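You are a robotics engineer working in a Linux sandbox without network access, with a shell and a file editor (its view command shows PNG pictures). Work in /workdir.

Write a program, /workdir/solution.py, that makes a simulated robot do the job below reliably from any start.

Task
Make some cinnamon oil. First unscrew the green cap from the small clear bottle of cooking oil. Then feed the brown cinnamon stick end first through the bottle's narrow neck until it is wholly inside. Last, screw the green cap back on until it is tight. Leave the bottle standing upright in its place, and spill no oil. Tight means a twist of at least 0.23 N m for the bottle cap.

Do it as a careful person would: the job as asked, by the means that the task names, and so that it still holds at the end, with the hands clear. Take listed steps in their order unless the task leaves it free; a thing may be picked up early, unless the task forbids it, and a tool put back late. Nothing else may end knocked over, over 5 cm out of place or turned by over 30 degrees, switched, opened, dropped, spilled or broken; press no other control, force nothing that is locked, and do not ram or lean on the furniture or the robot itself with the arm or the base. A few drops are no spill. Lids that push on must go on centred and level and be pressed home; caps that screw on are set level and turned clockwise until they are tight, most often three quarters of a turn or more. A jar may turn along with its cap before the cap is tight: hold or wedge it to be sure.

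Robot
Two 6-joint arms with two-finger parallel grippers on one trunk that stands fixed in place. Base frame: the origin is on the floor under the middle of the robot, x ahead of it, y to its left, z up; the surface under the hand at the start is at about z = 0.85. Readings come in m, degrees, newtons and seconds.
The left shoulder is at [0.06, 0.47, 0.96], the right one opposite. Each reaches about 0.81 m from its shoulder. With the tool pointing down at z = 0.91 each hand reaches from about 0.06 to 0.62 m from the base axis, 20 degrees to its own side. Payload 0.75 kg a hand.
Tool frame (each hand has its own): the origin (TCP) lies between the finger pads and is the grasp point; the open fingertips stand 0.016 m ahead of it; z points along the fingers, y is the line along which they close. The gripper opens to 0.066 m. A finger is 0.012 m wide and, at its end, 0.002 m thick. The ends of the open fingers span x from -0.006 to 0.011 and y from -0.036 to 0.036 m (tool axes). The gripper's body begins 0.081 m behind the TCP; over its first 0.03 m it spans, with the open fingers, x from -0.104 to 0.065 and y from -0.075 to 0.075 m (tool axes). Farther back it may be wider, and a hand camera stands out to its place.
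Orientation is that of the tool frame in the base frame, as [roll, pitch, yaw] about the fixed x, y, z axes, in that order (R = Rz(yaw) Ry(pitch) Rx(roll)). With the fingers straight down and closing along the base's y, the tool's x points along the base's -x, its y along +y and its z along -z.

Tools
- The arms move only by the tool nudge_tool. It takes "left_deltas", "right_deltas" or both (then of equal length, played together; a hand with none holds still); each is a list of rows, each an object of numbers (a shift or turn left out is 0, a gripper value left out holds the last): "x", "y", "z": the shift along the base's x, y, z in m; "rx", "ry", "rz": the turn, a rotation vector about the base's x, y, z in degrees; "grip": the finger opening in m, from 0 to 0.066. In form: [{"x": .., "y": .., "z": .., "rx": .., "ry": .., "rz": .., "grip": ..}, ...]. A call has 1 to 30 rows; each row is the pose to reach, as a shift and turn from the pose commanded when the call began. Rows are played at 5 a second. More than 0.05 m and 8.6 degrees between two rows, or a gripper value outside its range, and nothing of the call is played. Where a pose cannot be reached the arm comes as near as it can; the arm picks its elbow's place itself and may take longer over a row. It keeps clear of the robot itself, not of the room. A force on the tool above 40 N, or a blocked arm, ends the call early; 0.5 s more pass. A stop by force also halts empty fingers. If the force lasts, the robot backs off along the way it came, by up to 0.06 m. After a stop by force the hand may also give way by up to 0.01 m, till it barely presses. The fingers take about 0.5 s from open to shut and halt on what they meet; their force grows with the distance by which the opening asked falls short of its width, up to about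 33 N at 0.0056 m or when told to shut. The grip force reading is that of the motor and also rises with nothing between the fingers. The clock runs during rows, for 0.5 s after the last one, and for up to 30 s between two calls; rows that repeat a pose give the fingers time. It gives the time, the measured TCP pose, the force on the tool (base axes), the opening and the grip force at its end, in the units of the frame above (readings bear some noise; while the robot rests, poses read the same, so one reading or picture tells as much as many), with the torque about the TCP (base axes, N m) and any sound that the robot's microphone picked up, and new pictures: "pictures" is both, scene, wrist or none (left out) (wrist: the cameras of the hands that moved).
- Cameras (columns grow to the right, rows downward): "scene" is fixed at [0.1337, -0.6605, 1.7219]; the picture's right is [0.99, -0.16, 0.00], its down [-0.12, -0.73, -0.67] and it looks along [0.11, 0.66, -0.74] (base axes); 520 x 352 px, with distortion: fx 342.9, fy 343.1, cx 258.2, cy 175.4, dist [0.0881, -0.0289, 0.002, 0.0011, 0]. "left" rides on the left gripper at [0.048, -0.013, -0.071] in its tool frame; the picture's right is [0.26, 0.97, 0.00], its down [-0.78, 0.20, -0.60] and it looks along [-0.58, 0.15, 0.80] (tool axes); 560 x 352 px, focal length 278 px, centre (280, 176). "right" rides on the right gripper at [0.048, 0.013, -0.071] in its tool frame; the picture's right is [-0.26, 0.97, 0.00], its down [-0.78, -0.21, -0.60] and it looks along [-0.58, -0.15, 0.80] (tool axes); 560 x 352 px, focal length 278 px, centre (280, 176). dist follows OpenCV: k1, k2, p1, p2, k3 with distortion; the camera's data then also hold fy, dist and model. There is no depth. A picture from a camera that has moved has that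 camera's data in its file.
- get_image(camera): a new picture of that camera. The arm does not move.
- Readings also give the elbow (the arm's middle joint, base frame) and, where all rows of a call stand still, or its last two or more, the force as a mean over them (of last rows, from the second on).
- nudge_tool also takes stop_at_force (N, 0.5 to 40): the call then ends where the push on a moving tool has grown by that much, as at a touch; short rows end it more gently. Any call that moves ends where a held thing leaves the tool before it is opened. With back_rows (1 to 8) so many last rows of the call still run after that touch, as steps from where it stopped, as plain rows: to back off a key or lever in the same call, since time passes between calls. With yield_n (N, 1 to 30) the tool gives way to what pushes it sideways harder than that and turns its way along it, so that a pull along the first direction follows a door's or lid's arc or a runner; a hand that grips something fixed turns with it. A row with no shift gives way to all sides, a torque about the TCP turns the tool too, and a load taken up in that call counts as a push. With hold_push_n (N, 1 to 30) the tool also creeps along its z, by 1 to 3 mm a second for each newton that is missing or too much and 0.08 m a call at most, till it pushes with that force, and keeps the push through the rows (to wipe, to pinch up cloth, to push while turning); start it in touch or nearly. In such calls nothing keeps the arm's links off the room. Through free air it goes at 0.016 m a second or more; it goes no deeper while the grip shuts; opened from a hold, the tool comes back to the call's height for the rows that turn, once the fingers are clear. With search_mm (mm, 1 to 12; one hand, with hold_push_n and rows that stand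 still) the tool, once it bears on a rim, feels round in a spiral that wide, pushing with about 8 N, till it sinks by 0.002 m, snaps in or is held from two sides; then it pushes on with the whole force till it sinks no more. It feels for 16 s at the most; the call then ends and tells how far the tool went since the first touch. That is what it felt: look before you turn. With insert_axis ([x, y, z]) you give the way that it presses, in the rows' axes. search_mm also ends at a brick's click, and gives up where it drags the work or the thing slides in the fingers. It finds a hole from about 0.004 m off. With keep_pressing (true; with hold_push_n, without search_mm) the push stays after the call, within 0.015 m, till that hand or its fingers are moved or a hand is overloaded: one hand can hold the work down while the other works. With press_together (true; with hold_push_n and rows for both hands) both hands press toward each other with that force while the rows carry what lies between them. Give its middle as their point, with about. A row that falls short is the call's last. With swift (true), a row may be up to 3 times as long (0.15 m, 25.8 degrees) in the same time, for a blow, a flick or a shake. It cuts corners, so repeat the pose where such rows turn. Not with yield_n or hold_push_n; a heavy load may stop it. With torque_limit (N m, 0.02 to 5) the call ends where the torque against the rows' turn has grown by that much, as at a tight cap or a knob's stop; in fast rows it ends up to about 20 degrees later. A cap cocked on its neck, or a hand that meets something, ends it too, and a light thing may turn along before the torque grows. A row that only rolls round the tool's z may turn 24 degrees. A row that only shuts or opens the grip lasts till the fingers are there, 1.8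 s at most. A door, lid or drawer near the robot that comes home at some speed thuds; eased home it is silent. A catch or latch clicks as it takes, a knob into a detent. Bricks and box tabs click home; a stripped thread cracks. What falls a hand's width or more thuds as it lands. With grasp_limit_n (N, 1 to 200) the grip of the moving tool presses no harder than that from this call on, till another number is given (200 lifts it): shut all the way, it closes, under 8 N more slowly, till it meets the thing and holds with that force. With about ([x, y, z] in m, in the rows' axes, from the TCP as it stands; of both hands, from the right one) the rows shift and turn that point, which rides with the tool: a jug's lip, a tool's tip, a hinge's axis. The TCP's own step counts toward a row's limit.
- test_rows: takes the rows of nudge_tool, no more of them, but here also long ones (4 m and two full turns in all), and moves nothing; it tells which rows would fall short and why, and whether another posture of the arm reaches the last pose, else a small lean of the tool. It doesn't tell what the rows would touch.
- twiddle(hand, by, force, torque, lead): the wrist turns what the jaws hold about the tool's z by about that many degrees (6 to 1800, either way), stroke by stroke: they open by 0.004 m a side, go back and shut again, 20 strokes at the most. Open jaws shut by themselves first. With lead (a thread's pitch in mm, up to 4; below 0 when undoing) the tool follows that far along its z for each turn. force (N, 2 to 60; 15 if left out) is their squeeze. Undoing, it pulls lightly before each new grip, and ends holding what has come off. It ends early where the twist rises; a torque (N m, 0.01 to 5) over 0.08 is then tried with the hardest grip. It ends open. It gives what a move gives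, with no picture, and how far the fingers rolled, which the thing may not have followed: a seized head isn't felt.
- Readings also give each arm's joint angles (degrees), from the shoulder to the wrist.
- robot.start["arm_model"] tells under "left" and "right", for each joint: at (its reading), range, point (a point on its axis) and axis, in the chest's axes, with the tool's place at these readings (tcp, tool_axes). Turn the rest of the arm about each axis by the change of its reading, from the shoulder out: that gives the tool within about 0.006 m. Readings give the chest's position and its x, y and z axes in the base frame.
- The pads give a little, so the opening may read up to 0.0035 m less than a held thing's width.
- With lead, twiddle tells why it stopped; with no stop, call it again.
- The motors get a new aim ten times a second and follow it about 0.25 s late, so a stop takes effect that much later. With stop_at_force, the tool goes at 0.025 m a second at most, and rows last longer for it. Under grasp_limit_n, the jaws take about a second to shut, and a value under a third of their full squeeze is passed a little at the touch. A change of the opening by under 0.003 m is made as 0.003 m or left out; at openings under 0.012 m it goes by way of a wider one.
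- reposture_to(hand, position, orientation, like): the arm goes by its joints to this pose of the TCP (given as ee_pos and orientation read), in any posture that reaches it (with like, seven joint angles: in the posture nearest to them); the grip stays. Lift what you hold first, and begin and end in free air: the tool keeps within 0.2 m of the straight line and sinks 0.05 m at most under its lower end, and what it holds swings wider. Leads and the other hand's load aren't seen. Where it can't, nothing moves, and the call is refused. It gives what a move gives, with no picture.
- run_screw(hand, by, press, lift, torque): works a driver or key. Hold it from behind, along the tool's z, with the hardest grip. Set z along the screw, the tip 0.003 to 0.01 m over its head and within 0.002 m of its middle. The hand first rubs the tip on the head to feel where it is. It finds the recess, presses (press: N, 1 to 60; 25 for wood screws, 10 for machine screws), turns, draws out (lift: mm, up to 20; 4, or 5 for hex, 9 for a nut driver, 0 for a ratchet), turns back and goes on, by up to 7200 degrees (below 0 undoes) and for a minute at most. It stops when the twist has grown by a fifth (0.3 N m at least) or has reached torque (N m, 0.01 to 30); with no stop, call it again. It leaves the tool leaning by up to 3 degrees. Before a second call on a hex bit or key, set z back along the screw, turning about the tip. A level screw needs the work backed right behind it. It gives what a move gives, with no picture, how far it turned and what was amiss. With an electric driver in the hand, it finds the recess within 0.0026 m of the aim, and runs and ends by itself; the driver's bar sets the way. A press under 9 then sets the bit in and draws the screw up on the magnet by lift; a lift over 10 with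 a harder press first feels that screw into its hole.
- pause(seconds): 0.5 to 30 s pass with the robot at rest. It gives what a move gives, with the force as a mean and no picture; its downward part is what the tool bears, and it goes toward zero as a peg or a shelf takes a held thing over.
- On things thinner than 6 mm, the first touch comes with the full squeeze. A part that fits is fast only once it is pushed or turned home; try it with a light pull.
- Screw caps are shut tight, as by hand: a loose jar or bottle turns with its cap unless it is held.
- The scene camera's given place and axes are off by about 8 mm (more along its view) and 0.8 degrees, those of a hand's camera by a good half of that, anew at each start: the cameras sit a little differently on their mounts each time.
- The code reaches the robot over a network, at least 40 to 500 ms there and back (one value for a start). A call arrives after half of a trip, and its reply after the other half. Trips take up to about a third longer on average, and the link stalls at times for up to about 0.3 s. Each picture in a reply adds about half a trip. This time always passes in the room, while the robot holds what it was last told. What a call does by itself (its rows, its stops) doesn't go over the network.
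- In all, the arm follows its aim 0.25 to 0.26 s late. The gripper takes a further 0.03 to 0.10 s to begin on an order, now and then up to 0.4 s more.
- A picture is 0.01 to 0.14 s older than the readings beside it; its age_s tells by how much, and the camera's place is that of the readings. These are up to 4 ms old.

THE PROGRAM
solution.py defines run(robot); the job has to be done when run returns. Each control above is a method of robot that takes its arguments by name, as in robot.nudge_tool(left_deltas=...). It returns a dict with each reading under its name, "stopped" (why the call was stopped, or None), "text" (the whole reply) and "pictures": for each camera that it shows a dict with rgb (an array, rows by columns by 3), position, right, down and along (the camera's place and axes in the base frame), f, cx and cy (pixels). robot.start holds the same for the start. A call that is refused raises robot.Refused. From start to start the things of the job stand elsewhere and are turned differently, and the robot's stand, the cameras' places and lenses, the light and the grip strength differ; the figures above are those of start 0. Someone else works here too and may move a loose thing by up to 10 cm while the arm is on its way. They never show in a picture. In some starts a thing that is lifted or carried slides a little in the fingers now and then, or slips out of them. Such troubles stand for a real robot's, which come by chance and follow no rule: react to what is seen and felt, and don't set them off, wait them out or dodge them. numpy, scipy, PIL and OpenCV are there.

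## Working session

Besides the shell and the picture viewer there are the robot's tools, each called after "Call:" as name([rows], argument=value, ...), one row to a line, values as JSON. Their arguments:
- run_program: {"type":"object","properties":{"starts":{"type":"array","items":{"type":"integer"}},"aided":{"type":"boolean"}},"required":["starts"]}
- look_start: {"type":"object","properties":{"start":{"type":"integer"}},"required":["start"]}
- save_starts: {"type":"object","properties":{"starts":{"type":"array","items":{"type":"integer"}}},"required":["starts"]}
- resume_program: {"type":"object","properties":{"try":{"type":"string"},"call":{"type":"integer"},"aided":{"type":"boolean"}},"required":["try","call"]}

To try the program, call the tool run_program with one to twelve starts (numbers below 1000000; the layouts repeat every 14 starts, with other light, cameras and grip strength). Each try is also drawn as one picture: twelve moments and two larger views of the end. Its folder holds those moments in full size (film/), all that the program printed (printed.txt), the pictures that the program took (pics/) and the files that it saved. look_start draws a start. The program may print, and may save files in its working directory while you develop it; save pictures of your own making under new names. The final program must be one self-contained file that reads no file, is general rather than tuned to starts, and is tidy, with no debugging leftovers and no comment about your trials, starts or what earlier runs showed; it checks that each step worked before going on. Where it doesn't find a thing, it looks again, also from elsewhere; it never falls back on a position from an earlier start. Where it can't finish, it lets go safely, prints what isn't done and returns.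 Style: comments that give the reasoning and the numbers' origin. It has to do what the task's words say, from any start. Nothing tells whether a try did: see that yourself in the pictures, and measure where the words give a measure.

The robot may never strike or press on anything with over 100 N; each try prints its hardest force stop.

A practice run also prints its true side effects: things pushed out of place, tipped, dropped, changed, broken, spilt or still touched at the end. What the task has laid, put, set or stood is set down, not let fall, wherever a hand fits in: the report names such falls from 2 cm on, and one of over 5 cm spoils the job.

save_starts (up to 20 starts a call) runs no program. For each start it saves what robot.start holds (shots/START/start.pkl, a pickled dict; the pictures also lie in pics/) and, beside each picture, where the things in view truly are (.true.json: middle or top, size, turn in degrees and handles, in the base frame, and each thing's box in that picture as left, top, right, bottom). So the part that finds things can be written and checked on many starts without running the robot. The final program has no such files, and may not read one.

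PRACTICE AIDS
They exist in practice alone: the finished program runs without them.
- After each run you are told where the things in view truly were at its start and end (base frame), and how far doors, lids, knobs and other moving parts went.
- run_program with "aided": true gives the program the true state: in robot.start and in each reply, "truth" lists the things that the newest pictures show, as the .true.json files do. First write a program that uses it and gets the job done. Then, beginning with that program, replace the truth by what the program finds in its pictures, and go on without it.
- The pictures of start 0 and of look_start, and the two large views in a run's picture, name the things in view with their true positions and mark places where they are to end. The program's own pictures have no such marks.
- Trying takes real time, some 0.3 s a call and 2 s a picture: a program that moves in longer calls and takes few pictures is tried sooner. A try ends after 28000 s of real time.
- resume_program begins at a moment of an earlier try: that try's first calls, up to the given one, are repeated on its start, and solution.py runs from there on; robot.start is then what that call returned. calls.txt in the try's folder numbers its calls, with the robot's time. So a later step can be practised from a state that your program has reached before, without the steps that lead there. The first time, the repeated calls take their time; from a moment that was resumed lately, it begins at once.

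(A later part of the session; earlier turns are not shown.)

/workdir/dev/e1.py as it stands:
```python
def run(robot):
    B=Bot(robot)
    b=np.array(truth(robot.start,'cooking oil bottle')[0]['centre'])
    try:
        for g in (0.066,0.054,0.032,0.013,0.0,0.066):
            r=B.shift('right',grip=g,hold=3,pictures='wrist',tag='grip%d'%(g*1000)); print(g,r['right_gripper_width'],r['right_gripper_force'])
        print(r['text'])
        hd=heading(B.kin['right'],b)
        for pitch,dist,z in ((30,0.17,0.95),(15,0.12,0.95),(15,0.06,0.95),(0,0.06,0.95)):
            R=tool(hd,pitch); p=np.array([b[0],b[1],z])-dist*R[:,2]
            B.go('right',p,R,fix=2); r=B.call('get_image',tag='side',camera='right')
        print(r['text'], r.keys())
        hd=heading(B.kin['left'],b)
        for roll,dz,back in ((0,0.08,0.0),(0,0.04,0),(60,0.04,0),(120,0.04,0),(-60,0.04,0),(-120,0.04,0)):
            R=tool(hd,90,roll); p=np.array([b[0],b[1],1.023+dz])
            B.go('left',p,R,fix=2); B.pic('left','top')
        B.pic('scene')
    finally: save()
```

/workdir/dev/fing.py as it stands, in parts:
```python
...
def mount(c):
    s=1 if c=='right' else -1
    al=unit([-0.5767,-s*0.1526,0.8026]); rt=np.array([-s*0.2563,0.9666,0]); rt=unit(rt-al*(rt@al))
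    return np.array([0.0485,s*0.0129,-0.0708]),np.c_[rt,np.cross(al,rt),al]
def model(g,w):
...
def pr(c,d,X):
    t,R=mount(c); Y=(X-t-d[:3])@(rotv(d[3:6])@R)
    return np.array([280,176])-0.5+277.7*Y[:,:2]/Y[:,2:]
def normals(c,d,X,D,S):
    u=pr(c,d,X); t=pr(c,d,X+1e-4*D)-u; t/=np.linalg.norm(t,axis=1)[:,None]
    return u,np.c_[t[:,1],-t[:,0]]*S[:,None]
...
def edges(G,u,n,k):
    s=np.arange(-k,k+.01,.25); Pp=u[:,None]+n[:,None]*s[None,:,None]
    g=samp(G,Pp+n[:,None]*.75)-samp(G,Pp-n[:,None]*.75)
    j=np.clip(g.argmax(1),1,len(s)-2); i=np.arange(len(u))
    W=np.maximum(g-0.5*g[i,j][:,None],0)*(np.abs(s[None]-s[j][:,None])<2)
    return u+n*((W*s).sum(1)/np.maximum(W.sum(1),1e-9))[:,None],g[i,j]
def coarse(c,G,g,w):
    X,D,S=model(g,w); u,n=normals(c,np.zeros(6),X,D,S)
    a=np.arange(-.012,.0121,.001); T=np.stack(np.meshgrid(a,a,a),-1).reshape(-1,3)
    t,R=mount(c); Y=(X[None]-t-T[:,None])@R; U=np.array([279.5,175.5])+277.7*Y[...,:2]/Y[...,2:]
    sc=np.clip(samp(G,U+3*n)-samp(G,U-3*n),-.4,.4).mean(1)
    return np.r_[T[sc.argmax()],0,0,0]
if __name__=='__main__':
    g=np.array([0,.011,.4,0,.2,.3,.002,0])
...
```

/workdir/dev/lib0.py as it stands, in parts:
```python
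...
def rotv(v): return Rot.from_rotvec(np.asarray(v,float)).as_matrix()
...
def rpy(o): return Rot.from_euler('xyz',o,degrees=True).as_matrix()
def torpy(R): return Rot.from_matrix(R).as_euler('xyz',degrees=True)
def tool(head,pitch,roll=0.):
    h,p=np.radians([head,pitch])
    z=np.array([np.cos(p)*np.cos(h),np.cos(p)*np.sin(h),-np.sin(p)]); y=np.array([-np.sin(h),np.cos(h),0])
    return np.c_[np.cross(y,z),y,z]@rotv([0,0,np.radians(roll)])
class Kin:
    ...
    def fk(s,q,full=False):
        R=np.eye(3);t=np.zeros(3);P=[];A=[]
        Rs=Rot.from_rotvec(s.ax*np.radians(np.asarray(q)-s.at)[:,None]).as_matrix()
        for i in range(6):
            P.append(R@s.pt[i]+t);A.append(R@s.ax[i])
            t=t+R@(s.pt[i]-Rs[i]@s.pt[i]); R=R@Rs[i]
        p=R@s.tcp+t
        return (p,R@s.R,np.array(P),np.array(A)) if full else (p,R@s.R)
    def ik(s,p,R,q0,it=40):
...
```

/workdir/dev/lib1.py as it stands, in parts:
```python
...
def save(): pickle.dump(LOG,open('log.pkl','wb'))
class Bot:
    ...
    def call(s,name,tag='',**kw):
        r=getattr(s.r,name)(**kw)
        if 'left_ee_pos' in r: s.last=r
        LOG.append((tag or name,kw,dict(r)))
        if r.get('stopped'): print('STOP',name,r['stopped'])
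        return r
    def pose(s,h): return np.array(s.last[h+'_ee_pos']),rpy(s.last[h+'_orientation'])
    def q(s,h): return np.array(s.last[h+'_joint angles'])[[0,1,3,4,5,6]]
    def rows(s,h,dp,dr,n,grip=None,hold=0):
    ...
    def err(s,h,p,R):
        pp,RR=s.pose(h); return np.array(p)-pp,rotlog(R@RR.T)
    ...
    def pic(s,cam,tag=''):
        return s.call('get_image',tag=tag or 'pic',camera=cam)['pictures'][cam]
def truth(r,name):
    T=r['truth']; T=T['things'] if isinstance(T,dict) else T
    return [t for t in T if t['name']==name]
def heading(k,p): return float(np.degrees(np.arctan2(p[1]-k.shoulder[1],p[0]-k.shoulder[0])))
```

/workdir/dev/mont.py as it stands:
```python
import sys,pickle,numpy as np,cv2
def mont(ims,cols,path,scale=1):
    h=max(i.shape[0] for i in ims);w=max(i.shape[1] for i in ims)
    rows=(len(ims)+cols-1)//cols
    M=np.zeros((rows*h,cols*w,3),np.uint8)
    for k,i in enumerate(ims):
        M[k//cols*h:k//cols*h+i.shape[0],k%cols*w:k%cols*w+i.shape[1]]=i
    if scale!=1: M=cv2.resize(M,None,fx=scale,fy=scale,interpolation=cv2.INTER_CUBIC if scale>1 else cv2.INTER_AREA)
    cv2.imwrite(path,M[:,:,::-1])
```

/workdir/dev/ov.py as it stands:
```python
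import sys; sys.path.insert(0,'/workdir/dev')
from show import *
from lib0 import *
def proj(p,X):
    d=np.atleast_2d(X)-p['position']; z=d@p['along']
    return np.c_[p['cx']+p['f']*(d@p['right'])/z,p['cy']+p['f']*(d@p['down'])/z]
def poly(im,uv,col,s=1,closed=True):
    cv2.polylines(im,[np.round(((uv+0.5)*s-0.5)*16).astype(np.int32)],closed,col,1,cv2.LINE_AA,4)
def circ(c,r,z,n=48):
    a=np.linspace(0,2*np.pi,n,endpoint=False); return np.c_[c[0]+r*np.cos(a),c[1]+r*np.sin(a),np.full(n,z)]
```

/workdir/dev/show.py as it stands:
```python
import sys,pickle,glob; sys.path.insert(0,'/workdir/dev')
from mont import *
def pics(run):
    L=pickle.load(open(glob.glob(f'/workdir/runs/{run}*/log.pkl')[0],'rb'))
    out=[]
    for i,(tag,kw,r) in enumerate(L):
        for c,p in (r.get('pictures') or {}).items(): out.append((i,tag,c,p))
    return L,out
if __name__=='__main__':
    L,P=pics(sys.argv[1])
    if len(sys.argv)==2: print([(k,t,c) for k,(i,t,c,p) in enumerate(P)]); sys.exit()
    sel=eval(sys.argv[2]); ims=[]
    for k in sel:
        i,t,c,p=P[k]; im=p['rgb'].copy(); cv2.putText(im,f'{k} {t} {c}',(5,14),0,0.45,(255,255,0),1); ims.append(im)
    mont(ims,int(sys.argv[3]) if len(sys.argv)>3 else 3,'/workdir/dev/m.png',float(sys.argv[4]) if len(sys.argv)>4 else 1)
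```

```bash
cd /workdir; grep -n "go right" runs/004_start14/printed.txt | cut -c1-150 | tail -14; cat runs/004_start14/calls.txt | sed -n 20,25p | cut -c1-200
```

```text
9:  go right 0 err mm [-2.8 -3.8 -4.5] deg [ 0.   0.1 -0.4] F [1.7, 0.8, 6.5] q [ 64.8  15.  134.   -1.  -59.    0.4] t 17.9
10:  go right 0 err mm [ 1.7  2.8 19. ] deg [ 1.6 -0.7 -0.2] F [1.5, -0.2, -10.0] q [ 65.2   2.  129.8  -0.6 -25.  -19.7] t 19.4
11:  go right 0 err mm [ 6.3 16.1 65.4] deg [-12.   18.7  -7.4] F [-1.3, 2.5, -7.6] q [ 65.7  -0.9 119.8  25.   -3.1 -38.8] t 20.6
12:  go right 0 err mm [ 6.5 16.  64.1] deg [  4.7  50.6 -33.1] F [-1.6, 2.9, -6.8] q [ 65.8  -1.  119.7  28.7  -3.1 -41.5] t 21.4
13:  go right 0 err mm [ 6.7 15.4 63.1] deg [ 23.5  80.8 -58.6] F [-2.3, 2.7, -5.6] q [ 66.   -1.  119.3  43.7  -2.7 -54.9] t 22.4
14:  go right 0 err mm [  3.9  -0.7 -14.4] deg [3.  0.1 1.8] F [-6.3, -12.8, -7.9] q [ 67.    3.7  86.3 175.4 -47.8 -45.3] t 26.9
15:  go right 0 err mm [ -2.9 -15.2  14.7] deg [ 28.   18.4 -20.1] F [-5.6, -11.9, -6.3] q [ 67.    3.7  86.2 175.4 -47.8 -45.3] t 27.8
16:  go right 0 err mm [ -0.2 -12.1  17.2] deg [ 44.7  11.7 -13.4] F [4.4, 13.2, 4.4] q [ 67.    3.7  88.5 175.5 -43.9 -42.2] t 28.6
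17:  go right 0 err mm [18.6 26.5 15.1] deg [47.   7.6 -8.2] F [6.7, 14.6, 4.0] q [ 66.9   2.3  93.8 175.4 -33.9 -37.4] t 29.7
18:  go right 0 err mm [  0.7   5.5 -10.9] deg [-0.4  0.9  1. ] F [-0.8, -12.7, 0.4] q [ 80.   10.3 104.1  63.2 -47.  110.4] t 32.1
19:  go right 0 err mm [10.  -8.7  8. ] deg [ 0.5 -0.5 21.7] F [5.5, 12.7, -0.8] q [ 63.4   7.5 110.9 -11.  -28.3 175. ] t 33.7
20:  go right 0 err mm [-31.3 -72.5  22.5] deg [-57.7 -38.9  22.1] F [6.4, 13.4, -3.1] q [ 63.3   6.2 110.9 -13.9 -25.4 174.7] t 34.6
21:  go right 0 err mm [-42.5 -99.8  56.8] deg [ -62.9 -126.1   60.8] F [4.9, 14.5, -0.9] q [ 62.    5.1 111.6 -23.4 -25.4 175.3] t 35.7
22:  go right 0 err mm [  13.3 -499.    49.7] deg [-85.4 -36.3  65. ] F [6.7, 12.3, -3.0] q [ 61.9   4.5 112.1 -24.1 -25.3 175.6] t 36.6
20 29.7 s nudge_tool
21 32.1 s nudge_tool
22 33.7 s nudge_tool
23 34.6 s nudge_tool
24 35.7 s nudge_tool
25 36.6 s nudge_tool
```

View /workdir/runs/004_start14/film.png

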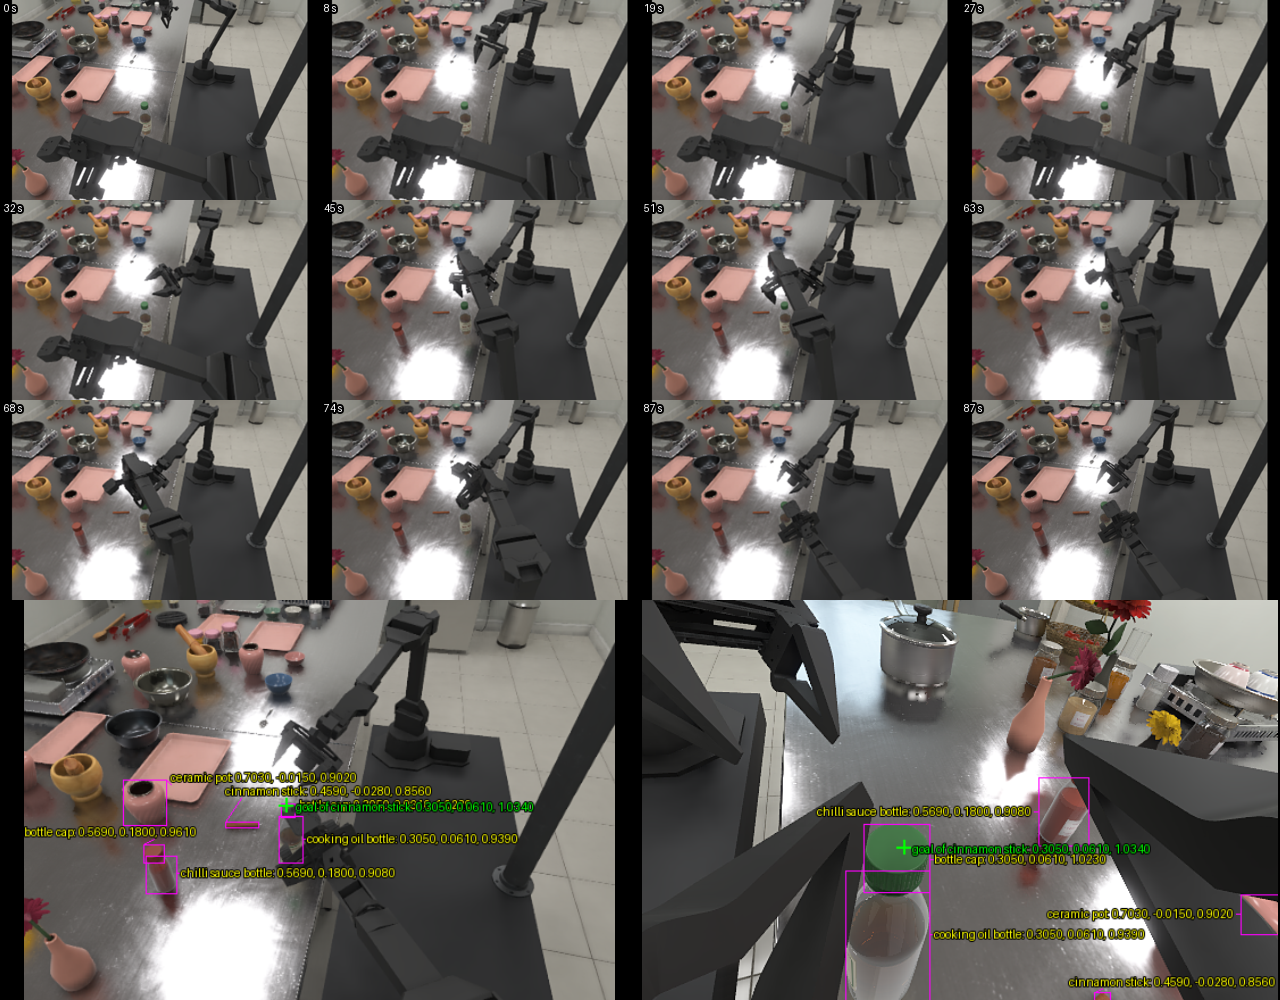

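```bash
cd /workdir; cat >> dev/lib1.py <<'E'
def q7(q): return [float(v) for v in np.insert(q,2,0.)]
def solve(k,p,R,near,w=(1,1,1,1,1,.3)):
    best=None
    hd=heading(k,p)*np.sign(k.ax[0][2])
    for s in ([*near],[hd,10,90,0,60,0],[hd,10,90,0,-50,0],[hd,10,90,0,60,150],[hd,10,90,0,60,-150],[hd,10,90,0,-50,150],[hd,10,90,0,-50,-150],[hd,10,90,90,60,0],[hd,10,90,-90,60,0],[hd,10,90,150,60,0],[hd,10,90,-150,60,0]):
        q,e=k.ik(p,R,s)
        if e<5e-4:
            c=np.sum(((q-near)*w)**2)
            if best is None or c<best[0]: best=(c,q)
    return None if best is None else best[1]
def jump(B,h,p,R,near=None):
    q=solve(B.kin[h],p,R,B.q(h) if near is None else np.array(near,float))
    if q is None: print('no ik',p); return False
    t=B.last['t']
    try: r=B.call('reposture_to',hand=h,position=[float(v) for v in p],orientation=[float(v) for v in torpy(R)],like=q7(q))
    except B.r.Refused as e: print('refused',e); return False
    dp,dr=B.err(h,p,R); print(' jump',h,(dp*1e3).round(0),np.degrees(dr).round(1),'dq',(B.q(h)-q).round(1),'q',q.round(0),'dt %.1f'%(r['t']-t))
    return True
E
cat > dev/e2.py <<'E'
def run(robot):
    np.set_printoptions(suppress=True,linewidth=150)
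    B=Bot(robot)
    b=np.array(truth(robot.start,'cooking oil bottle')[0]['centre']); cap=np.array([b[0],b[1],1.023])
    def view(h,dh,pitch,roll,dist,dz=0):
        hd=heading(B.kin[h],b); R=tool(hd+dh,pitch,roll); p=cap+[0,0,dz]-dist*R[:,2]
        q=B.q(h); q[3]=0; q[5]=roll*np.sign(B.kin[h].ax[0][2])
        if jump(B,h,p,R,q): B.call('pause',seconds=.5); B.pic(h,'v')
    try:
        for g in (0.045,0.025,0.066):
            B.call('nudge_tool',tag='grip',left_deltas=[{'grip':g}]*3,right_deltas=[{'grip':g}]*3,pictures='wrist')
        hr=B.pose('right'); hl=B.pose('left'); qr=B.q('right')
        for a in [(0,55,0,.2),(0,55,0,.12),(0,20,0,.18,-.05),(20,20,0,.14,-.05),(-20,20,0,.14,-.05),(-20,10,0,.14,-.05),(0,15,0,.14,-.06),(15,15,20,.12,-.05),(0,0,0,.1,-.05),(0,15,-20,.1,-.03),
                  (0,55,0,.1),(0,55,45,.1),(0,55,90,.1),(0,55,130,.1),(0,45,165,.1,.05),(0,0,165,.08,.08),(0,-10,165,.03,.09),(-15,0,150,.05,.09),(0,55,100,.15),(0,55,0,.2)]: view('right',*a)
        assert jump(B,'right',*hr,qr)
        for a in [(0,60,0,.2),(0,60,0,.1),(0,90,0,.08),(0,90,0,.04),(0,90,40,.04),(0,90,80,.04),(0,90,120,.04),(0,90,160,.04),(0,90,90,.04),(0,90,20,.04),(0,90,-40,.04),(0,90,-80,.04),(0,90,-120,.04),(0,90,-160,.04),(0,90,-90,.04),(0,90,0,.06),
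                  (0,70,0,.06),(30,60,0,.06),(-30,60,0,.06),(0,45,0,.08),(0,45,60,.08),(0,45,-60,.08),(0,10,0,.12,-.03)]: view('left',*a)
    finally: save()
E
cat dev/lib0.py dev/lib1.py dev/e2.py > solution.py
```

```text
(no output)
```

Call:
run_program(starts=[14], aided=true)

```text
start 14: the program ran to its end; ended at 138 s after 133 calls; force stops 0; side effects: none; picture: runs/005_start14/film.png
truly, at the start (base frame, m): cooking oil bottle middle [0.305, 0.061, 0.939], turned -155.0 degrees; cinnamon stick middle [0.459, -0.028, 0.856], turned 14.0 degrees; saucepan lid middle [0.5, 0.717, 0.965], turned 90.0 degrees; teaspoon middle [0.54, -0.54, 0.857], turned 90.0 degrees; dahlia middle [0.66, 0.388, 0.952], turned -1.0 degrees; bottle cap middle [0.305, 0.061, 1.023], turned -155.0 degrees; bud vase middle [0.633, 0.4, 0.917], turned 0.0 degrees; saucepan middle [0.5, 0.8, 0.899], turned 90.0 degrees; bottle cap middle [0.569, 0.18, 0.961], turned 0.0 degrees
truly, at the end (base frame, m): cooking oil bottle middle [0.305, 0.061, 0.939], turned -155.0 degrees; cinnamon stick middle [0.459, -0.028, 0.856], turned 14.0 degrees; bottle cap middle [0.305, 0.061, 1.023], turned -155.0 degrees; bottle cap middle [0.569, 0.18, 0.961], turned 0.0 degrees; chilli sauce bottle middle [0.569, 0.18, 0.908], turned 0.0 degrees; teaspoon middle [0.54, -0.54, 0.857], turned 90.0 degrees
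-6. 93.  0. 64. -0.] dt 1.3
 jump left [0. 1. 6.] [-0.5 -0.4  0. ] dq [ 0.   0.   1.3  0.1 -0.6  0. ] q [ 59.  29.  40.   0. 111.  -0.] dt 2.1
 jump left [-1.  3. 20.] [-2.2 -1.4  0. ] dq [0.  2.3 0.2 0.1 0.1 0. ] q [ 59.  25.  54.   0. 101.  -0.] dt 1.3
 jump left [-1.  3. 20.] [-2.  -1.3 -0.3] dq [ 0.   2.1  0.4  0.1 -0.1  0.3] q [ 59.  25.  54.  -0. 101. -40.] dt 1.6
 jump left [-2.  3. 19.] [-2.  -1.2 -0.3] dq [ 0.   2.   0.5  0.  -0.2  0.2] q [ 59.  25.  54.  -0. 101. -80.] dt 1.5
 jump left [-2.  2. 19.] [-2.1 -1.1 -0.2] dq [ 0.   2.   0.5 -0.1 -0.2  0.2] q [  59.   25.   54.   -0.  101. -120.] dt 1.6
 jump left [-1.  2. 19.] [-2.1 -1.2 -0.3] dq [ 0.   2.   0.4 -0.1 -0.   0.3] q [  59.   25.   54.   -0.  101. -160.] dt 1.5
 jump left [-1.  2. 18.] [-2.  -1.2  0.3] dq [ 0.   1.9  0.5 -0.1 -0.1 -0.4] q [ 59.  25.  54.  -0. 101. -90.] dt 2.0
 jump left [-1.  2. 18.] [-1.8 -1.2  0.5] dq [ 0.   1.8  0.5  0.1 -0.2 -0.5] q [ 59.  25.  54.  -0. 101. -20.] dt 1.9
 jump left [-1.  2. 17.] [-1.9 -1.2  0.3] dq [ 0.   1.8  0.5  0.1 -0.1 -0.3] q [ 59.  25.  54.   0. 101.  40.] dt 1.8
 jump left [-1.  2. 16.] [-1.8 -1.1  0.5] dq [ 0.1  1.7  0.4  0.1 -0.  -0.5] q [ 59.  25.  54.   0. 101.  80.] dt 1.5
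 jump left [-1.  2. 17.] [-1.8 -1.1  0.3] dq [ 0.   1.7  0.7 -0.  -0.3 -0.4] q [ 59.  25.  54.   0. 101. 120.] dt 1.6
 jump left [-1.  2. 16.] [-1.6 -1.   0.5] dq [ 0.   1.7  0.3 -0.  -0.1 -0.6] q [ 59.  25.  54.   0. 101. 160.] dt 1.5
 jump left [-1.  2. 17.] [-1.6 -1.  -0.3] dq [ 0.1  1.6  0.7  0.1 -0.3  0.3] q [ 59.  25.  54.   0. 101.  90.] dt 2.0
 jump left [0. 0. 7.] [-0.8 -0.6 -0.5] dq [ 0.   0.4  0.6  0.1 -0.1  0.4] q [ 59.  27.  47.   0. 106.  -0.] dt 2.1
 jump left [-2.  3. 17.] [-2.2 -1.3  0. ] dq [-0.1  2.3 -0.4 -0.   0.7 -0.1] q [59.  6. 82.  0. 73. -0.] dt 1.6
 jump left [-2.  2. 16.] [-2.2 -1.3 -0.2] dq [-0.3  2.  -0.2  0.4  0.6 -0.2] q [ 69.   2.  90. -21.  66.  45.] dt 1.6
 jump left [-1.  2. 17.] [-1.9 -1.2  0.1] dq [ 0.2  1.8  0.4 -0.4 -0.   0.2] q [ 49.   2.  90.  21.  66. -45.] dt 2.2
 jump left [-2.  1. 12.] [-1.9 -1.1 -0.3] dq [-0.2  1.7 -0.2 -0.1  0.7  0.1] q [ 59. -15. 113.   0.  37.  -0.] dt 1.6
 jump left [-2.  2. 13.] [-1.6 -0.9 -0.2] dq [ 0.   1.5  0.1 -0.3  0.1  0.5] q [ 59. -15. 113.  -0.  37. -60.] dt 1.8
 jump left [-1.  1. 13.] [-1.6 -0.7 -0.1] dq [ 0.1  1.4  0.2 -0.3  0.1  0.2] q [ 59. -15. 113.   0.  37.  60.] dt 2.5
 jump left [-1.  1.  8.] [-1.3 -1.1 -0.2] dq [ 0.1  1.1 -0.2  0.4  0.7 -0.1] q [ 59. -20. 156.  -0. -35.  -0.] dt 2.5
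```

```bash
cd /workdir; sed -i "s/dp,dr=B.err(h,p,R); print(' jump'.*/dp,dr=B.err(h,p,R)/" dev/lib1.py; cat dev/lib0.py dev/lib1.py dev/e2.py > solution.py; head -22 runs/005_start14/printed.txt | cut -c1-140 | tail -12; python3 dev/show.py 005 "[9,11,12,15,17,19,21,23,24,25,26,29]" 4 0.75
```

```text
 jump right [-1. -0.  2.] [ 0.3 -0.4 -0.1] dq [-0.   0.1 -0.2 -0.2  0.4  0.4] q [ 65.  15. 135.   0. -60.  -0.] dt 2.3
 jump right [ 0.  1. 21.] [ 2.2 -1.   0.1] dq [ 0.1  2.   0.7  0.5 -0.2 -0.4] q [ 65.   0. 129.   0. -24. -20.] dt 1.8
 jump right [1. 1. 8.] [ 0.9 -0.4  0.1] dq [ 0.1  0.2  0.8 -0.1 -0.1  0.2] q [65. 11. 75. -0. 60. -0.] dt 2.6
 jump right [1. 1. 8.] [ 1.1 -0.3 -0.3] dq [ 0.1  0.4  0.6 -0.   0.1 -0.3] q [65. 11. 75.  0. 60. 45.] dt 1.6
 jump right [0. 0. 8.] [ 1.  -0.4 -0.3] dq [-0.   0.5  0.5  0.   0.2 -0.3] q [65. 11. 75.  0. 60. 90.] dt 1.6
 jump right [0. 1. 8.] [ 1.1 -0.2 -0.4] dq [-0.   0.5  0.3 -0.   0.2 -0.4] q [ 65.  11.  75.   0.  60. 130.] dt 1.5
 jump right [-2. -5. 20.] [ 2.6 -0.8 -0.3] dq [ 0.2  2.2 -0.2 -0.2  0.7 -0.1] q [ 65.   3.  82.   0.  50. 165.] dt 1.4
 jump right [-2. -4. 18.] [ 2.1 -1.2  0.1] dq [ 0.1  1.9  0.   0.4  0.5 -0.2] q [ 65.  -2. 124.  -0. -32. 165.] dt 2.6
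 jump right [0. 2. 9.] [ 1.6 -0.7  0.2] dq [-0.  -0.1  0.9  0.2  1.  -0.2] q [ 65.  10. 115.  -0. -45. 165.] dt 1.3
 jump right [-2. -2. 25.] [ 2.6 -0.9  0. ] dq [-0.3  2.1  0.8 -0.2  0.2  0.4] q [ 76.   5. 113.  46. -37. 111.] dt 1.9
 jump right [ 1. -2. 11.] [ 1.  -0.5 -0. ] dq [ 0.2  0.6  1.  -0.2 -0.4  0.3] q [ 65.   6.  73.   0.  66. 100.] dt 3.1
 jump right [-2. -7. 21.] [ 2.2 -1.2  0.3] dq [ 0.2  1.9  0.8 -0.1 -0.3  0.5] q [65.  2. 70. -0. 73. -0.] dt 2.3
```

View /workdir/dev/m.png

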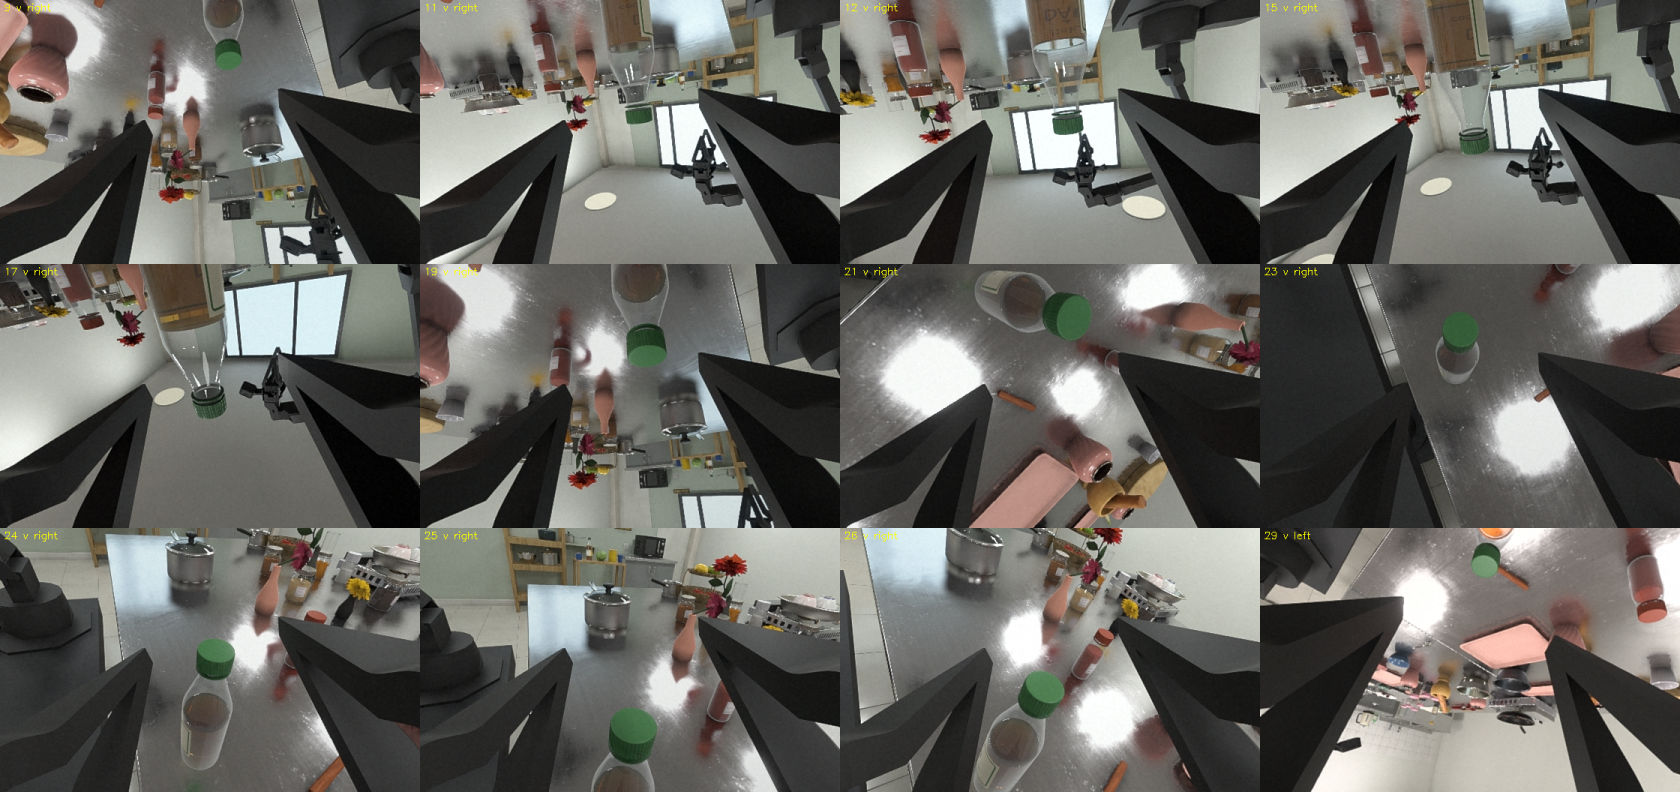

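Call:
run_program(starts=[0,28])

```text
start 0: the program crashed; ended at 0 s after 0 calls; force stops 0; side effects: none; picture: runs/006_start0/film.png
truly, at the start (base frame, m): cooking oil bottle middle [0.305, 0.061, 0.939], turned -155.0 degrees; cinnamon stick middle [0.459, -0.028, 0.856], turned 14.0 degrees; saucepan lid middle [0.5, 0.717, 0.965], turned 90.0 degrees; teaspoon middle [0.54, -0.54, 0.857], turned 90.0 degrees; dahlia middle [0.66, 0.388, 0.952], turned -1.0 degrees; bottle cap middle [0.305, 0.061, 1.023], turned -155.0 degrees; bud vase middle [0.633, 0.4, 0.917], turned 0.0 degrees; saucepan middle [0.5, 0.8, 0.899], turned 90.0 degrees; bottle cap middle [0.569, 0.18, 0.961], turned 0.0 degrees
truly, at the end (base frame, m): cooking oil bottle middle [0.305, 0.061, 0.939], turned -155.0 degrees; cinnamon stick middle [0.459, -0.028, 0.856], turned 14.0 degrees; saucepan lid middle [0.5, 0.717, 0.965], turned 90.0 degrees; teaspoon middle [0.54, -0.54, 0.857], turned 90.0 degrees; dahlia middle [0.66, 0.388, 0.952], turned -1.0 degrees; bottle cap middle [0.305, 0.061, 1.023], turned -155.0 degrees; bud vase middle [0.633, 0.4, 0.917], turned 0.0 degrees; saucepan middle [0.5, 0.8, 0.899], turned 90.0 degrees; bottle cap middle [0.569, 0.18, 0.961], turned 0.0 degrees
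Traceback (most recent call last):
  File "solution.py", line 109, in run
    b=np.array(truth(robot.start,'cooking oil bottle')[0]['centre']); cap=np.array([b[0],b[1],1.023])
               ~~~~~^^^^^^^^^^^^^^^^^^^^^^^^^^^^^^^^^^
  File "solution.py", line 85, in truth
    T=r['truth']; T=T['things'] if isinstance(T,dict) else T
      ~^^^^^^^^^
KeyError: 'truth'

start 28: the program crashed; ended at 0 s after 0 calls; force stops 0; side effects: none; picture: runs/006_start28/film.png
truly, at the start (base frame, m): cooking oil bottle middle [0.305, 0.061, 0.939], turned -155.0 degrees; cinnamon stick middle [0.459, -0.028, 0.856], turned 14.0 degrees; saucepan lid middle [0.5, 0.717, 0.965], turned 90.0 degrees; teaspoon middle [0.54, -0.54, 0.857], turned 90.0 degrees; dahlia middle [0.66, 0.388, 0.952], turned -1.0 degrees; bottle cap middle [0.305, 0.061, 1.023], turned -155.0 degrees; bud vase middle [0.633, 0.4, 0.917], turned 0.0 degrees; saucepan middle [0.5, 0.8, 0.899], turned 90.0 degrees; bottle cap middle [0.569, 0.18, 0.961], turned 0.0 degrees
truly, at the end (base frame, m): cooking oil bottle middle [0.305, 0.061, 0.939], turned -155.0 degrees; cinnamon stick middle [0.459, -0.028, 0.856], turned 14.0 degrees; saucepan lid middle [0.5, 0.717, 0.965], turned 90.0 degrees; teaspoon middle [0.54, -0.54, 0.857], turned 90.0 degrees; dahlia middle [0.66, 0.388, 0.952], turned -1.0 degrees; bottle cap middle [0.305, 0.061, 1.023], turned -155.0 degrees; bud vase middle [0.633, 0.4, 0.917], turned 0.0 degrees; saucepan middle [0.5, 0.8, 0.899], turned 90.0 degrees; bottle cap middle [0.569, 0.18, 0.961], turned 0.0 degrees
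Traceback (most recent call last):
  File "solution.py", line 109, in run
    b=np.array(truth(robot.start,'cooking oil bottle')[0]['centre']); cap=np.array([b[0],b[1],1.023])
               ~~~~~^^^^^^^^^^^^^^^^^^^^^^^^^^^^^^^^^^
  File "solution.py", line 85, in truth
    T=r['truth']; T=T['things'] if isinstance(T,dict) else T
      ~^^^^^^^^^
KeyError: 'truth'
```

Call:
run_program(starts=[0,28], aided=true)

```text
start 0: the program ran to its end; ended at 156 s after 133 calls; force stops 0; side effects: none; picture: runs/007_start0/film.png
truly, at the start (base frame, m): cooking oil bottle middle [0.305, 0.061, 0.939], turned -155.0 degrees; cinnamon stick middle [0.459, -0.028, 0.856], turned 14.0 degrees; saucepan lid middle [0.5, 0.717, 0.965], turned 90.0 degrees; teaspoon middle [0.54, -0.54, 0.857], turned 90.0 degrees; dahlia middle [0.66, 0.388, 0.952], turned -1.0 degrees; bottle cap middle [0.305, 0.061, 1.023], turned -155.0 degrees; bud vase middle [0.633, 0.4, 0.917], turned 0.0 degrees; saucepan middle [0.5, 0.8, 0.899], turned 90.0 degrees; bottle cap middle [0.569, 0.18, 0.961], turned 0.0 degrees
truly, at the end (base frame, m): cooking oil bottle middle [0.305, 0.061, 0.939], turned -155.0 degrees; cinnamon stick middle [0.459, -0.028, 0.856], turned 14.0 degrees; bottle cap middle [0.305, 0.061, 1.023], turned -155.0 degrees; bottle cap middle [0.569, 0.18, 0.961], turned 0.0 degrees; chilli sauce bottle middle [0.569, 0.18, 0.908], turned 0.0 degrees; teaspoon middle [0.54, -0.54, 0.857], turned 90.0 degrees
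solution.py:113: UserWarning: Gimbal lock detected. Setting third angle to zero since it is not possible to uniquely determine all angles.
  if jump(B,h,p,R,q): B.call('pause',seconds=.5); B.pic(h,'v')

start 28: the program ran to its end; ended at 130 s after 133 calls; force stops 0; side effects: none; picture: runs/007_start28/film.png
truly, at the start (base frame, m): cooking oil bottle middle [0.305, 0.061, 0.939], turned -155.0 degrees; cinnamon stick middle [0.459, -0.028, 0.856], turned 14.0 degrees; saucepan lid middle [0.5, 0.717, 0.965], turned 90.0 degrees; teaspoon middle [0.54, -0.54, 0.857], turned 90.0 degrees; dahlia middle [0.66, 0.388, 0.952], turned -1.0 degrees; bottle cap middle [0.305, 0.061, 1.023], turned -155.0 degrees; bud vase middle [0.633, 0.4, 0.917], turned 0.0 degrees; saucepan middle [0.5, 0.8, 0.899], turned 90.0 degrees; bottle cap middle [0.569, 0.18, 0.961], turned 0.0 degrees
truly, at the end (base frame, m): cooking oil bottle middle [0.305, 0.061, 0.939], turned -155.0 degrees; cinnamon stick middle [0.459, -0.028, 0.856], turned 14.0 degrees; bottle cap middle [0.305, 0.061, 1.023], turned -155.0 degrees; bottle cap middle [0.569, 0.18, 0.961], turned 0.0 degrees; chilli sauce bottle middle [0.569, 0.18, 0.908], turned 0.0 degrees; teaspoon middle [0.54, -0.54, 0.857], turned 90.0 degrees
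solution.py:113: UserWarning: Gimbal lock detected. Setting third angle to zero since it is not possible to uniquely determine all angles.
  if jump(B,h,p,R,q): B.call('pause',seconds=.5); B.pic(h,'v')
```

```bash
cd /workdir; cat > dev/capfit.py <<'E'
import sys; sys.path.insert(0,'/workdir/dev')
from fing import *
GF=np.array([1.46-2.15,11.43-2.15,323,81,200,436,1.75,-.13])*1e-3
def fingercal(c,ims,g=GF):
    Gs=[(cv2.GaussianBlur(im.astype(np.float32).mean(2),(0,0),.7)+10,w) for im,w in ims]
    d=coarse(c,np.log(Gs[0][0]),g,Gs[0][1])
    for k in (6,4,2,2):
        obs=[]
        for G,w in Gs:
            u,n=normals(c,d,*model(g,w)); e,st=edges(G,u,n,k); obs.append((model(g,w)[0],e,n,st>8))
        f=lambda d:np.concatenate([((pr(c,d,X)-e)*n).sum(1)*ok/.4 for X,e,n,ok in obs]+[d/np.r_[[.006]*3,[.008]*3]])
        d=least_squares(f,d,x_scale='jac',loss='cauchy',f_scale=1.5).x
    return d
def green(rgb):
    f=rgb.astype(np.float32); return f[...,1]-.5*(f[...,0]+f[...,2])
def capblob(rgb,near):
    f=cv2.GaussianBlur(rgb.astype(np.float32),(0,0),1)
    m=((f[...,1]-np.maximum(f[...,0],f[...,2]))/(f[...,1]+20)>.14).astype(np.uint8)
    n,lab,st,ce=cv2.connectedComponentsWithStats(m)
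    c=[i for i in range(1,n) if st[i,4]>200 and np.linalg.norm(ce[i]-near)<90]
    if not c: return None
    i=max(c,key=lambda i:st[i,4]); return lab==i
def pj(t,R,X):
    Y=(X-t)@R; return np.array([279.5,175.5])+277.7*Y[...,:2]/Y[...,2:]
def cylpts(t,c,r,z0,z1):
    # outline points of an upright cylinder as seen from t: 3D points, tangents, part
    a=np.linspace(0,2*np.pi,72,endpoint=False); n=np.c_[np.cos(a),np.sin(a),0*a]; tg=np.c_[-np.sin(a),np.cos(a),0*a]
    X=[];T=[];K=[]
    for z,s,k in((z1,1,0),(z0,-1,1)):
        P=c+r*n+[0,0,z]; side=((t-P)*n).sum(1)>0; face=(t[2]-P[0,2])*s>0; m=side!=face
        X.append(P[m]);T.append(tg[m]);K+=[k]*m.sum()
    v=(t-c)[:2]; a0=np.arctan2(v[1],v[0]); 
    if np.linalg.norm(v)>r:
        da=np.arccos(r/np.linalg.norm(v))
        for s in(-1,1):
            zz=np.linspace(z0,z1,10)[1:-1]; X.append(c+np.c_[np.full(8,r*np.cos(a0+s*da)),np.full(8,r*np.sin(a0+s*da)),zz]);T.append(np.tile([0,0,1.],(8,1)));K+=[2]*8
    return np.vstack(X),np.vstack(T),np.array(K)
def capedges(rgb,t,R,c,r=.016,z0=-.008,z1=.008):
    m=capblob(rgb,pj(t,R,c))
    if m is None or m[0].any() or m[-1].any(): return None
    ys,xs=np.nonzero(m); G=cv2.GaussianBlur(green(rgb),(0,0),.7)
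    for _ in range(4):
        u=pj(t,R,cylpts(t,c,r,z0,z1)[0]); h=cv2.convexHull(u.astype(np.float32)); M=cv2.moments(h)
        Y=(c-t)@R; Y[:2]+=(np.array([xs.mean(),ys.mean()])-[M['m10']/M['m00'],M['m01']/M['m00']])*Y[2]/277.7; Y*=np.sqrt(M['m00']/len(xs)); c=t+R@Y
    for k in(5,3,2):
        X,T,K=cylpts(t,c,r,z0,z1); u=pj(t,R,X); d=pj(t,R,X+1e-4*T)-u; d/=np.linalg.norm(d,axis=1)[:,None]; n=np.c_[d[:,1],-d[:,0]]
        n*=np.sign(((u-pj(t,R,c))*n).sum(1))[:,None]
        e,st=edges(-G,u,n,k); ok=(st>4)
        w=ok*np.where(K==1,.2,1)
        o=least_squares(lambda v:((pj(t,R,X+v)-e)*n).sum(1)*w,np.zeros(3),x_scale='jac',loss='cauchy',f_scale=.5); X0=X-c; c=c+o.x
    return dict(X=X0[ok],e=e[ok],n=n[ok],K=K[ok],c=c,res=o.fun[ok]/w[ok])
def views(run):
    L,P=pics(run); V=[]; cal={}
    for c in('left','right'):
        cal[c]=fingercal(c,[(p['rgb'],L[i][2][c+'_gripper_width']) for i,t,cc,p in P if cc==c and t in('start','grip') and L[i][2][c+'_gripper_width']>.04])
    for i,t,c,p in P:
        if t!='v': continue
        j=i
        while c+'_ee_pos' not in L[j][2]: j-=1
        r=L[j][2]; Rc=np.c_[p['right'],p['down'],p['along']]; Rc=Rot.from_matrix(Rc).as_matrix(); tm,Rm=mount(c)
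        R=Rc@Rm.T; pos=p['position']-R@tm
        V.append(dict(h=c,rgb=p['rgb'],pos=pos,R=R,q=np.array(r[c+'_joint angles'])[[0,1,3,4,5,6]],rp=np.array(r[c+'_ee_pos']),rR=rpy(r[c+'_orientation']),t=pos+R@(tm+cal[c][:3]),Rc=R@rotv(cal[c][3:])@Rm))
    return L,V,cal
if __name__=='__main__':
    L,V,cal=views(sys.argv[1]); print({k:(v[:3]*1e3,np.degrees(v[3:])) for k,v in cal.items()})
    K={h:Kin(L[0][2],h) for h in cal}; ims=[]
    for v in V:
        c0=np.array([.305,.061,1.023]); o=capedges(v['rgb'],v['t'],v['Rc'],c0)
        fp,fR=K[v['h']].fk(v['q'])
        if o is None: continue
        print(v['h'][0],v['q'].round(0),'cap err',((o['c']-c0)*1e3).round(1),'res %.2f'%np.median(np.abs(o['res'])),'fk',((fp-v['pos'])*1e3).round(1),'rd',((v['rp']-v['pos'])*1e3).round(1))
E
python3 dev/capfit.py 005
```

```text
{'left': (array([-4.03, -0.82,  5.6 ]), array([ 0.84, -0.07,  0.29])), 'right': (array([ 6.85, -0.36, -1.36]), array([-0.31,  0.82, -0.38]))}
r [65.  2. 71.  0. 74.  0.] cap err [-7.3 18.7  6.7] res 0.40 fk [-0.2 -0.8 -0. ] rd [-0.1 -0.3  0.3]
r [65.  9. 74.  0. 63.  0.] cap err [-4.7 14.   5.3] res 0.46 fk [-0.7 -0.4  0.6] rd [-0.4 -0.5  0.5]
r [ 65. -14. 139.  -0. -12.   0.] cap err [19.5 15.2 19.3] res 0.67 fk [-0.1 -0.2  0. ] rd [-0.1 -0.2  0.3]
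r [ 44.  -0. 126. -79. -38.  59.] cap err [-1.8  4.9 15.9] res 0.58 fk [-0.3 -0.1  0.5] rd [-0.1 -0.   0.1]
r [ 86.   1. 125.  78. -39. -58.] cap err [ 29.6 -13.3   1.6] res 0.54 fk [-0.4 -0.3 -0.5] rd [-0.3 -0.   0.2]
r [ 88.   6. 131.  59. -51. -36.] cap err [ 24.  -18.2   6.6] res 0.45 fk [ 0.3 -0.2  0.2] rd [0.  0.1 0.3]
r [ 65.  -1. 138.   0. -30.  -0.] cap err [18.4 -4.2 16.9] res 0.41 fk [-0.4 -0.2  0.2] rd [-0.3 -0.3  0.2]
r [ 50.   3. 130. -54. -38.  58.] cap err [ 7.8  5.4 19.7] res 0.55 fk [-1.1  0.2  0.4] rd [-0.6  0.   0.2]
r [ 65.  16. 135.   0. -60.   0.] cap err [ 17.1 -12.4  15.5] res 0.27 fk [-0.3  0.1  0.1] rd [-0.1  0.2  0.4]
r [ 65.   2. 129.   0. -24. -20.] cap err [13.8 -2.  15.4] res 0.52 fk [-0.3 -0.5 -0.2] rd [-0.1 -0.3  0.2]
r [65. 11. 75.  0. 60.  0.] cap err [-3.9 12.   5.2] res 0.41 fk [-0.7 -0.4 -0. ] rd [-0.4 -0.4  0.3]
r [65. 11. 75.  0. 60. 45.] cap err [-4.3 10.3  5. ] res 0.57 fk [-1.   0.1  0.3] rd [-0.7 -0.   0.4]
r [65. 11. 75.  0. 60. 90.] cap err [-7.2  8.2  8.4] res 0.57 fk [-0.4  0.1  0.9] rd [-0.4  0.   0.6]
r [ 65.  11.  75.  -0.  60. 130.] cap err [-5.1  9.4  5.6] res 0.49 fk [-0.7  0.5  1.1] rd [-0.3  0.2  0.8]
r [ 65.   5.  82.  -0.  51. 165.] cap err [-6.3 11.3  5.8] res 0.24 fk [-0.2  0.5  0.7] rd [0.2 0.3 0.9]
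r [ 65.   0. 124.  -0. -32. 165.] cap err [ 2.1 -1.4  9.9] res 0.59 fk [0.  0.1 1.6] rd [-0.  -0.1  1.3]
r [ 65.  10. 115.   0. -44. 165.] cap err [-0.7 -4.7  9.2] res 0.77 fk [ 0.2 -0.1  1.8] rd [-0.   0.   1.2]
r [ 76.   7. 114.  46. -37. 111.] cap err [  3.  -10.6   4.9] res 0.63 fk [ 0.3 -0.   1. ] rd [-0.1 -0.1  0.9]
r [ 65.   6.  74.   0.  66. 100.] cap err [-7.5 11.9  8.4] res 0.47 fk [-0.5  0.3  0. ] rd [-0.6  0.1  0.4]
r [65.  4. 71.  0. 73.  0.] cap err [-7.  17.1  6.5] res 0.44 fk [-0.5 -0.3  0.5] rd [-0.4 -0.3  0.3]
l [ 59. -12.  83.   0.  80.  -0.] cap err [11.7  7.7 -6.5] res 0.26 fk [-0.1  0.3 -0.3] rd [ 0.1  0.6 -0.3]
l [59. -6. 93.  0. 64. -0.] cap err [ 7.7  3.8 -4.8] res 0.47 fk [-0.6  0.4 -0.1] rd [-0.3  0.6 -0.3]
l [ 59.  29.  41.   0. 111.   0.] cap err [ 7.3  3.7 -4.7] res 0.30 fk [-0.3  0.8 -0.2] rd [-0.1  1.  -0.5]
l [ 59.  28.  54.   0. 101.   0.] cap err [ 6.   2.2 -2.8] res 0.45 fk [-0.3  0.7 -0.6] rd [-0.1  0.8 -0.2]
l [ 59.  28.  54.   0. 101. -40.] cap err [ 5.4  1.9 -2.5] res 0.27 fk [-0.3  0.6 -0.6] rd [ 0.2  0.7 -0.4]
l [ 59.  27.  54.   0. 101. -80.] cap err [ 5.1  2.3 -1.9] res 0.42 fk [ 0.3  0.7 -0.1] rd [ 0.6  0.8 -0.1]
l [  59.   27.   54.   -0.  101. -120.] cap err [ 4.7  2.  -2.2] res 0.27 fk [ 0.2  0.5 -0.4] rd [0.6 0.5 0.1]
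l [  59.   27.   54.   -0.  101. -160.] cap err [ 5.6  2.  -0.3] res 0.42 fk [ 0.4  0.2 -0.1] rd [ 0.9  0.3 -0.1]
l [ 59.  27.  54.  -0. 101. -90.] cap err [ 5.2  2.2 -2.1] res 0.27 fk [0.2 0.8 0.4] rd [0.4 0.6 0. ]
l [ 59.  27.  54.   0. 101. -20.] cap err [ 5.8  1.7 -3.2] res 0.26 fk [-0.3  0.6 -0.3] rd [ 0.1  0.8 -0.1]
l [ 59.  27.  54.   0. 101.  40.] cap err [ 5.7  3.  -1.6] res 0.46 fk [-0.9  0.2 -0.1] rd [-0.4  0.4 -0.2]
l [ 59.  27.  54.   0. 101.  80.] cap err [ 5.3  3.4 -1.8] res 0.33 fk [-0.6 -0.3 -0.1] rd [-0.1  0.  -0. ]
l [ 59.  27.  54.   0. 101. 120.] cap err [ 4.8  3.3 -1.8] res 0.49 fk [-0.2 -0.2 -0.2] rd [ 0.1  0.  -0.1]
l [ 59.  27.  54.   0. 101. 160.] cap err [ 4.7  2.3 -1.3] res 0.45 fk [ 0.3 -0.2 -0.1] rd [ 0.4 -0.2 -0.1]
l [ 59.  27.  54.   0. 101.  90.] cap err [ 5.2  3.6 -1.9] res 0.36 fk [-0.6 -0.2 -0.1] rd [-0.1 -0.3 -0.4]
l [ 59.  27.  48.   0. 106.   0.] cap err [ 6.7  3.6 -3.9] res 0.37 fk [-0.6  0.6  0.3] rd [-0.3  0.4 -0.3]
l [59.  8. 81.  0. 73. -0.] cap err [ 5.7  3.2 -3. ] res 0.40 fk [-0.2  0.6 -0.2] rd [-0.1  0.7 -0.5]
l [ 69.   4.  90. -20.  66.  45.] cap err [7.8 0.5 1.3] res 0.54 fk [-0.4  0.3 -0.1] rd [-0.3  0.4 -0.3]
l [ 49.   4.  90.  20.  66. -45.] cap err [ 2.   2.2 -8.6] res 0.35 fk [-0.2  0.7 -0.3] rd [ 0.1  0.6 -0.4]
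l [ 59. -13. 113.  -0.  37.   0.] cap err [ 4.3 -2.3 -6.2] res 0.43 fk [-0.5  0.3 -0.7] rd [ 0.1  0.5 -0.3]
l [ 59. -13. 113.  -0.  37. -60.] cap err [ 3.7 -3.  -6.5] res 0.60 fk [ 0.2  0.5 -0.4] rd [ 0.5  0.9 -0.5]
l [ 59. -13. 113.  -0.  37.  60.] cap err [ 3.3 -1.  -5.7] res 0.58 fk [-0.2  0.4 -0.7] rd [ 0.1  0.3 -0.3]
l [ 59. -19. 156.   0. -35.  -0.] cap err [ -7.8 -23.8  -4. ] res 0.63 fk [-0.3  0.2 -0.5] rd [ 0.   0.2 -0.5]
```

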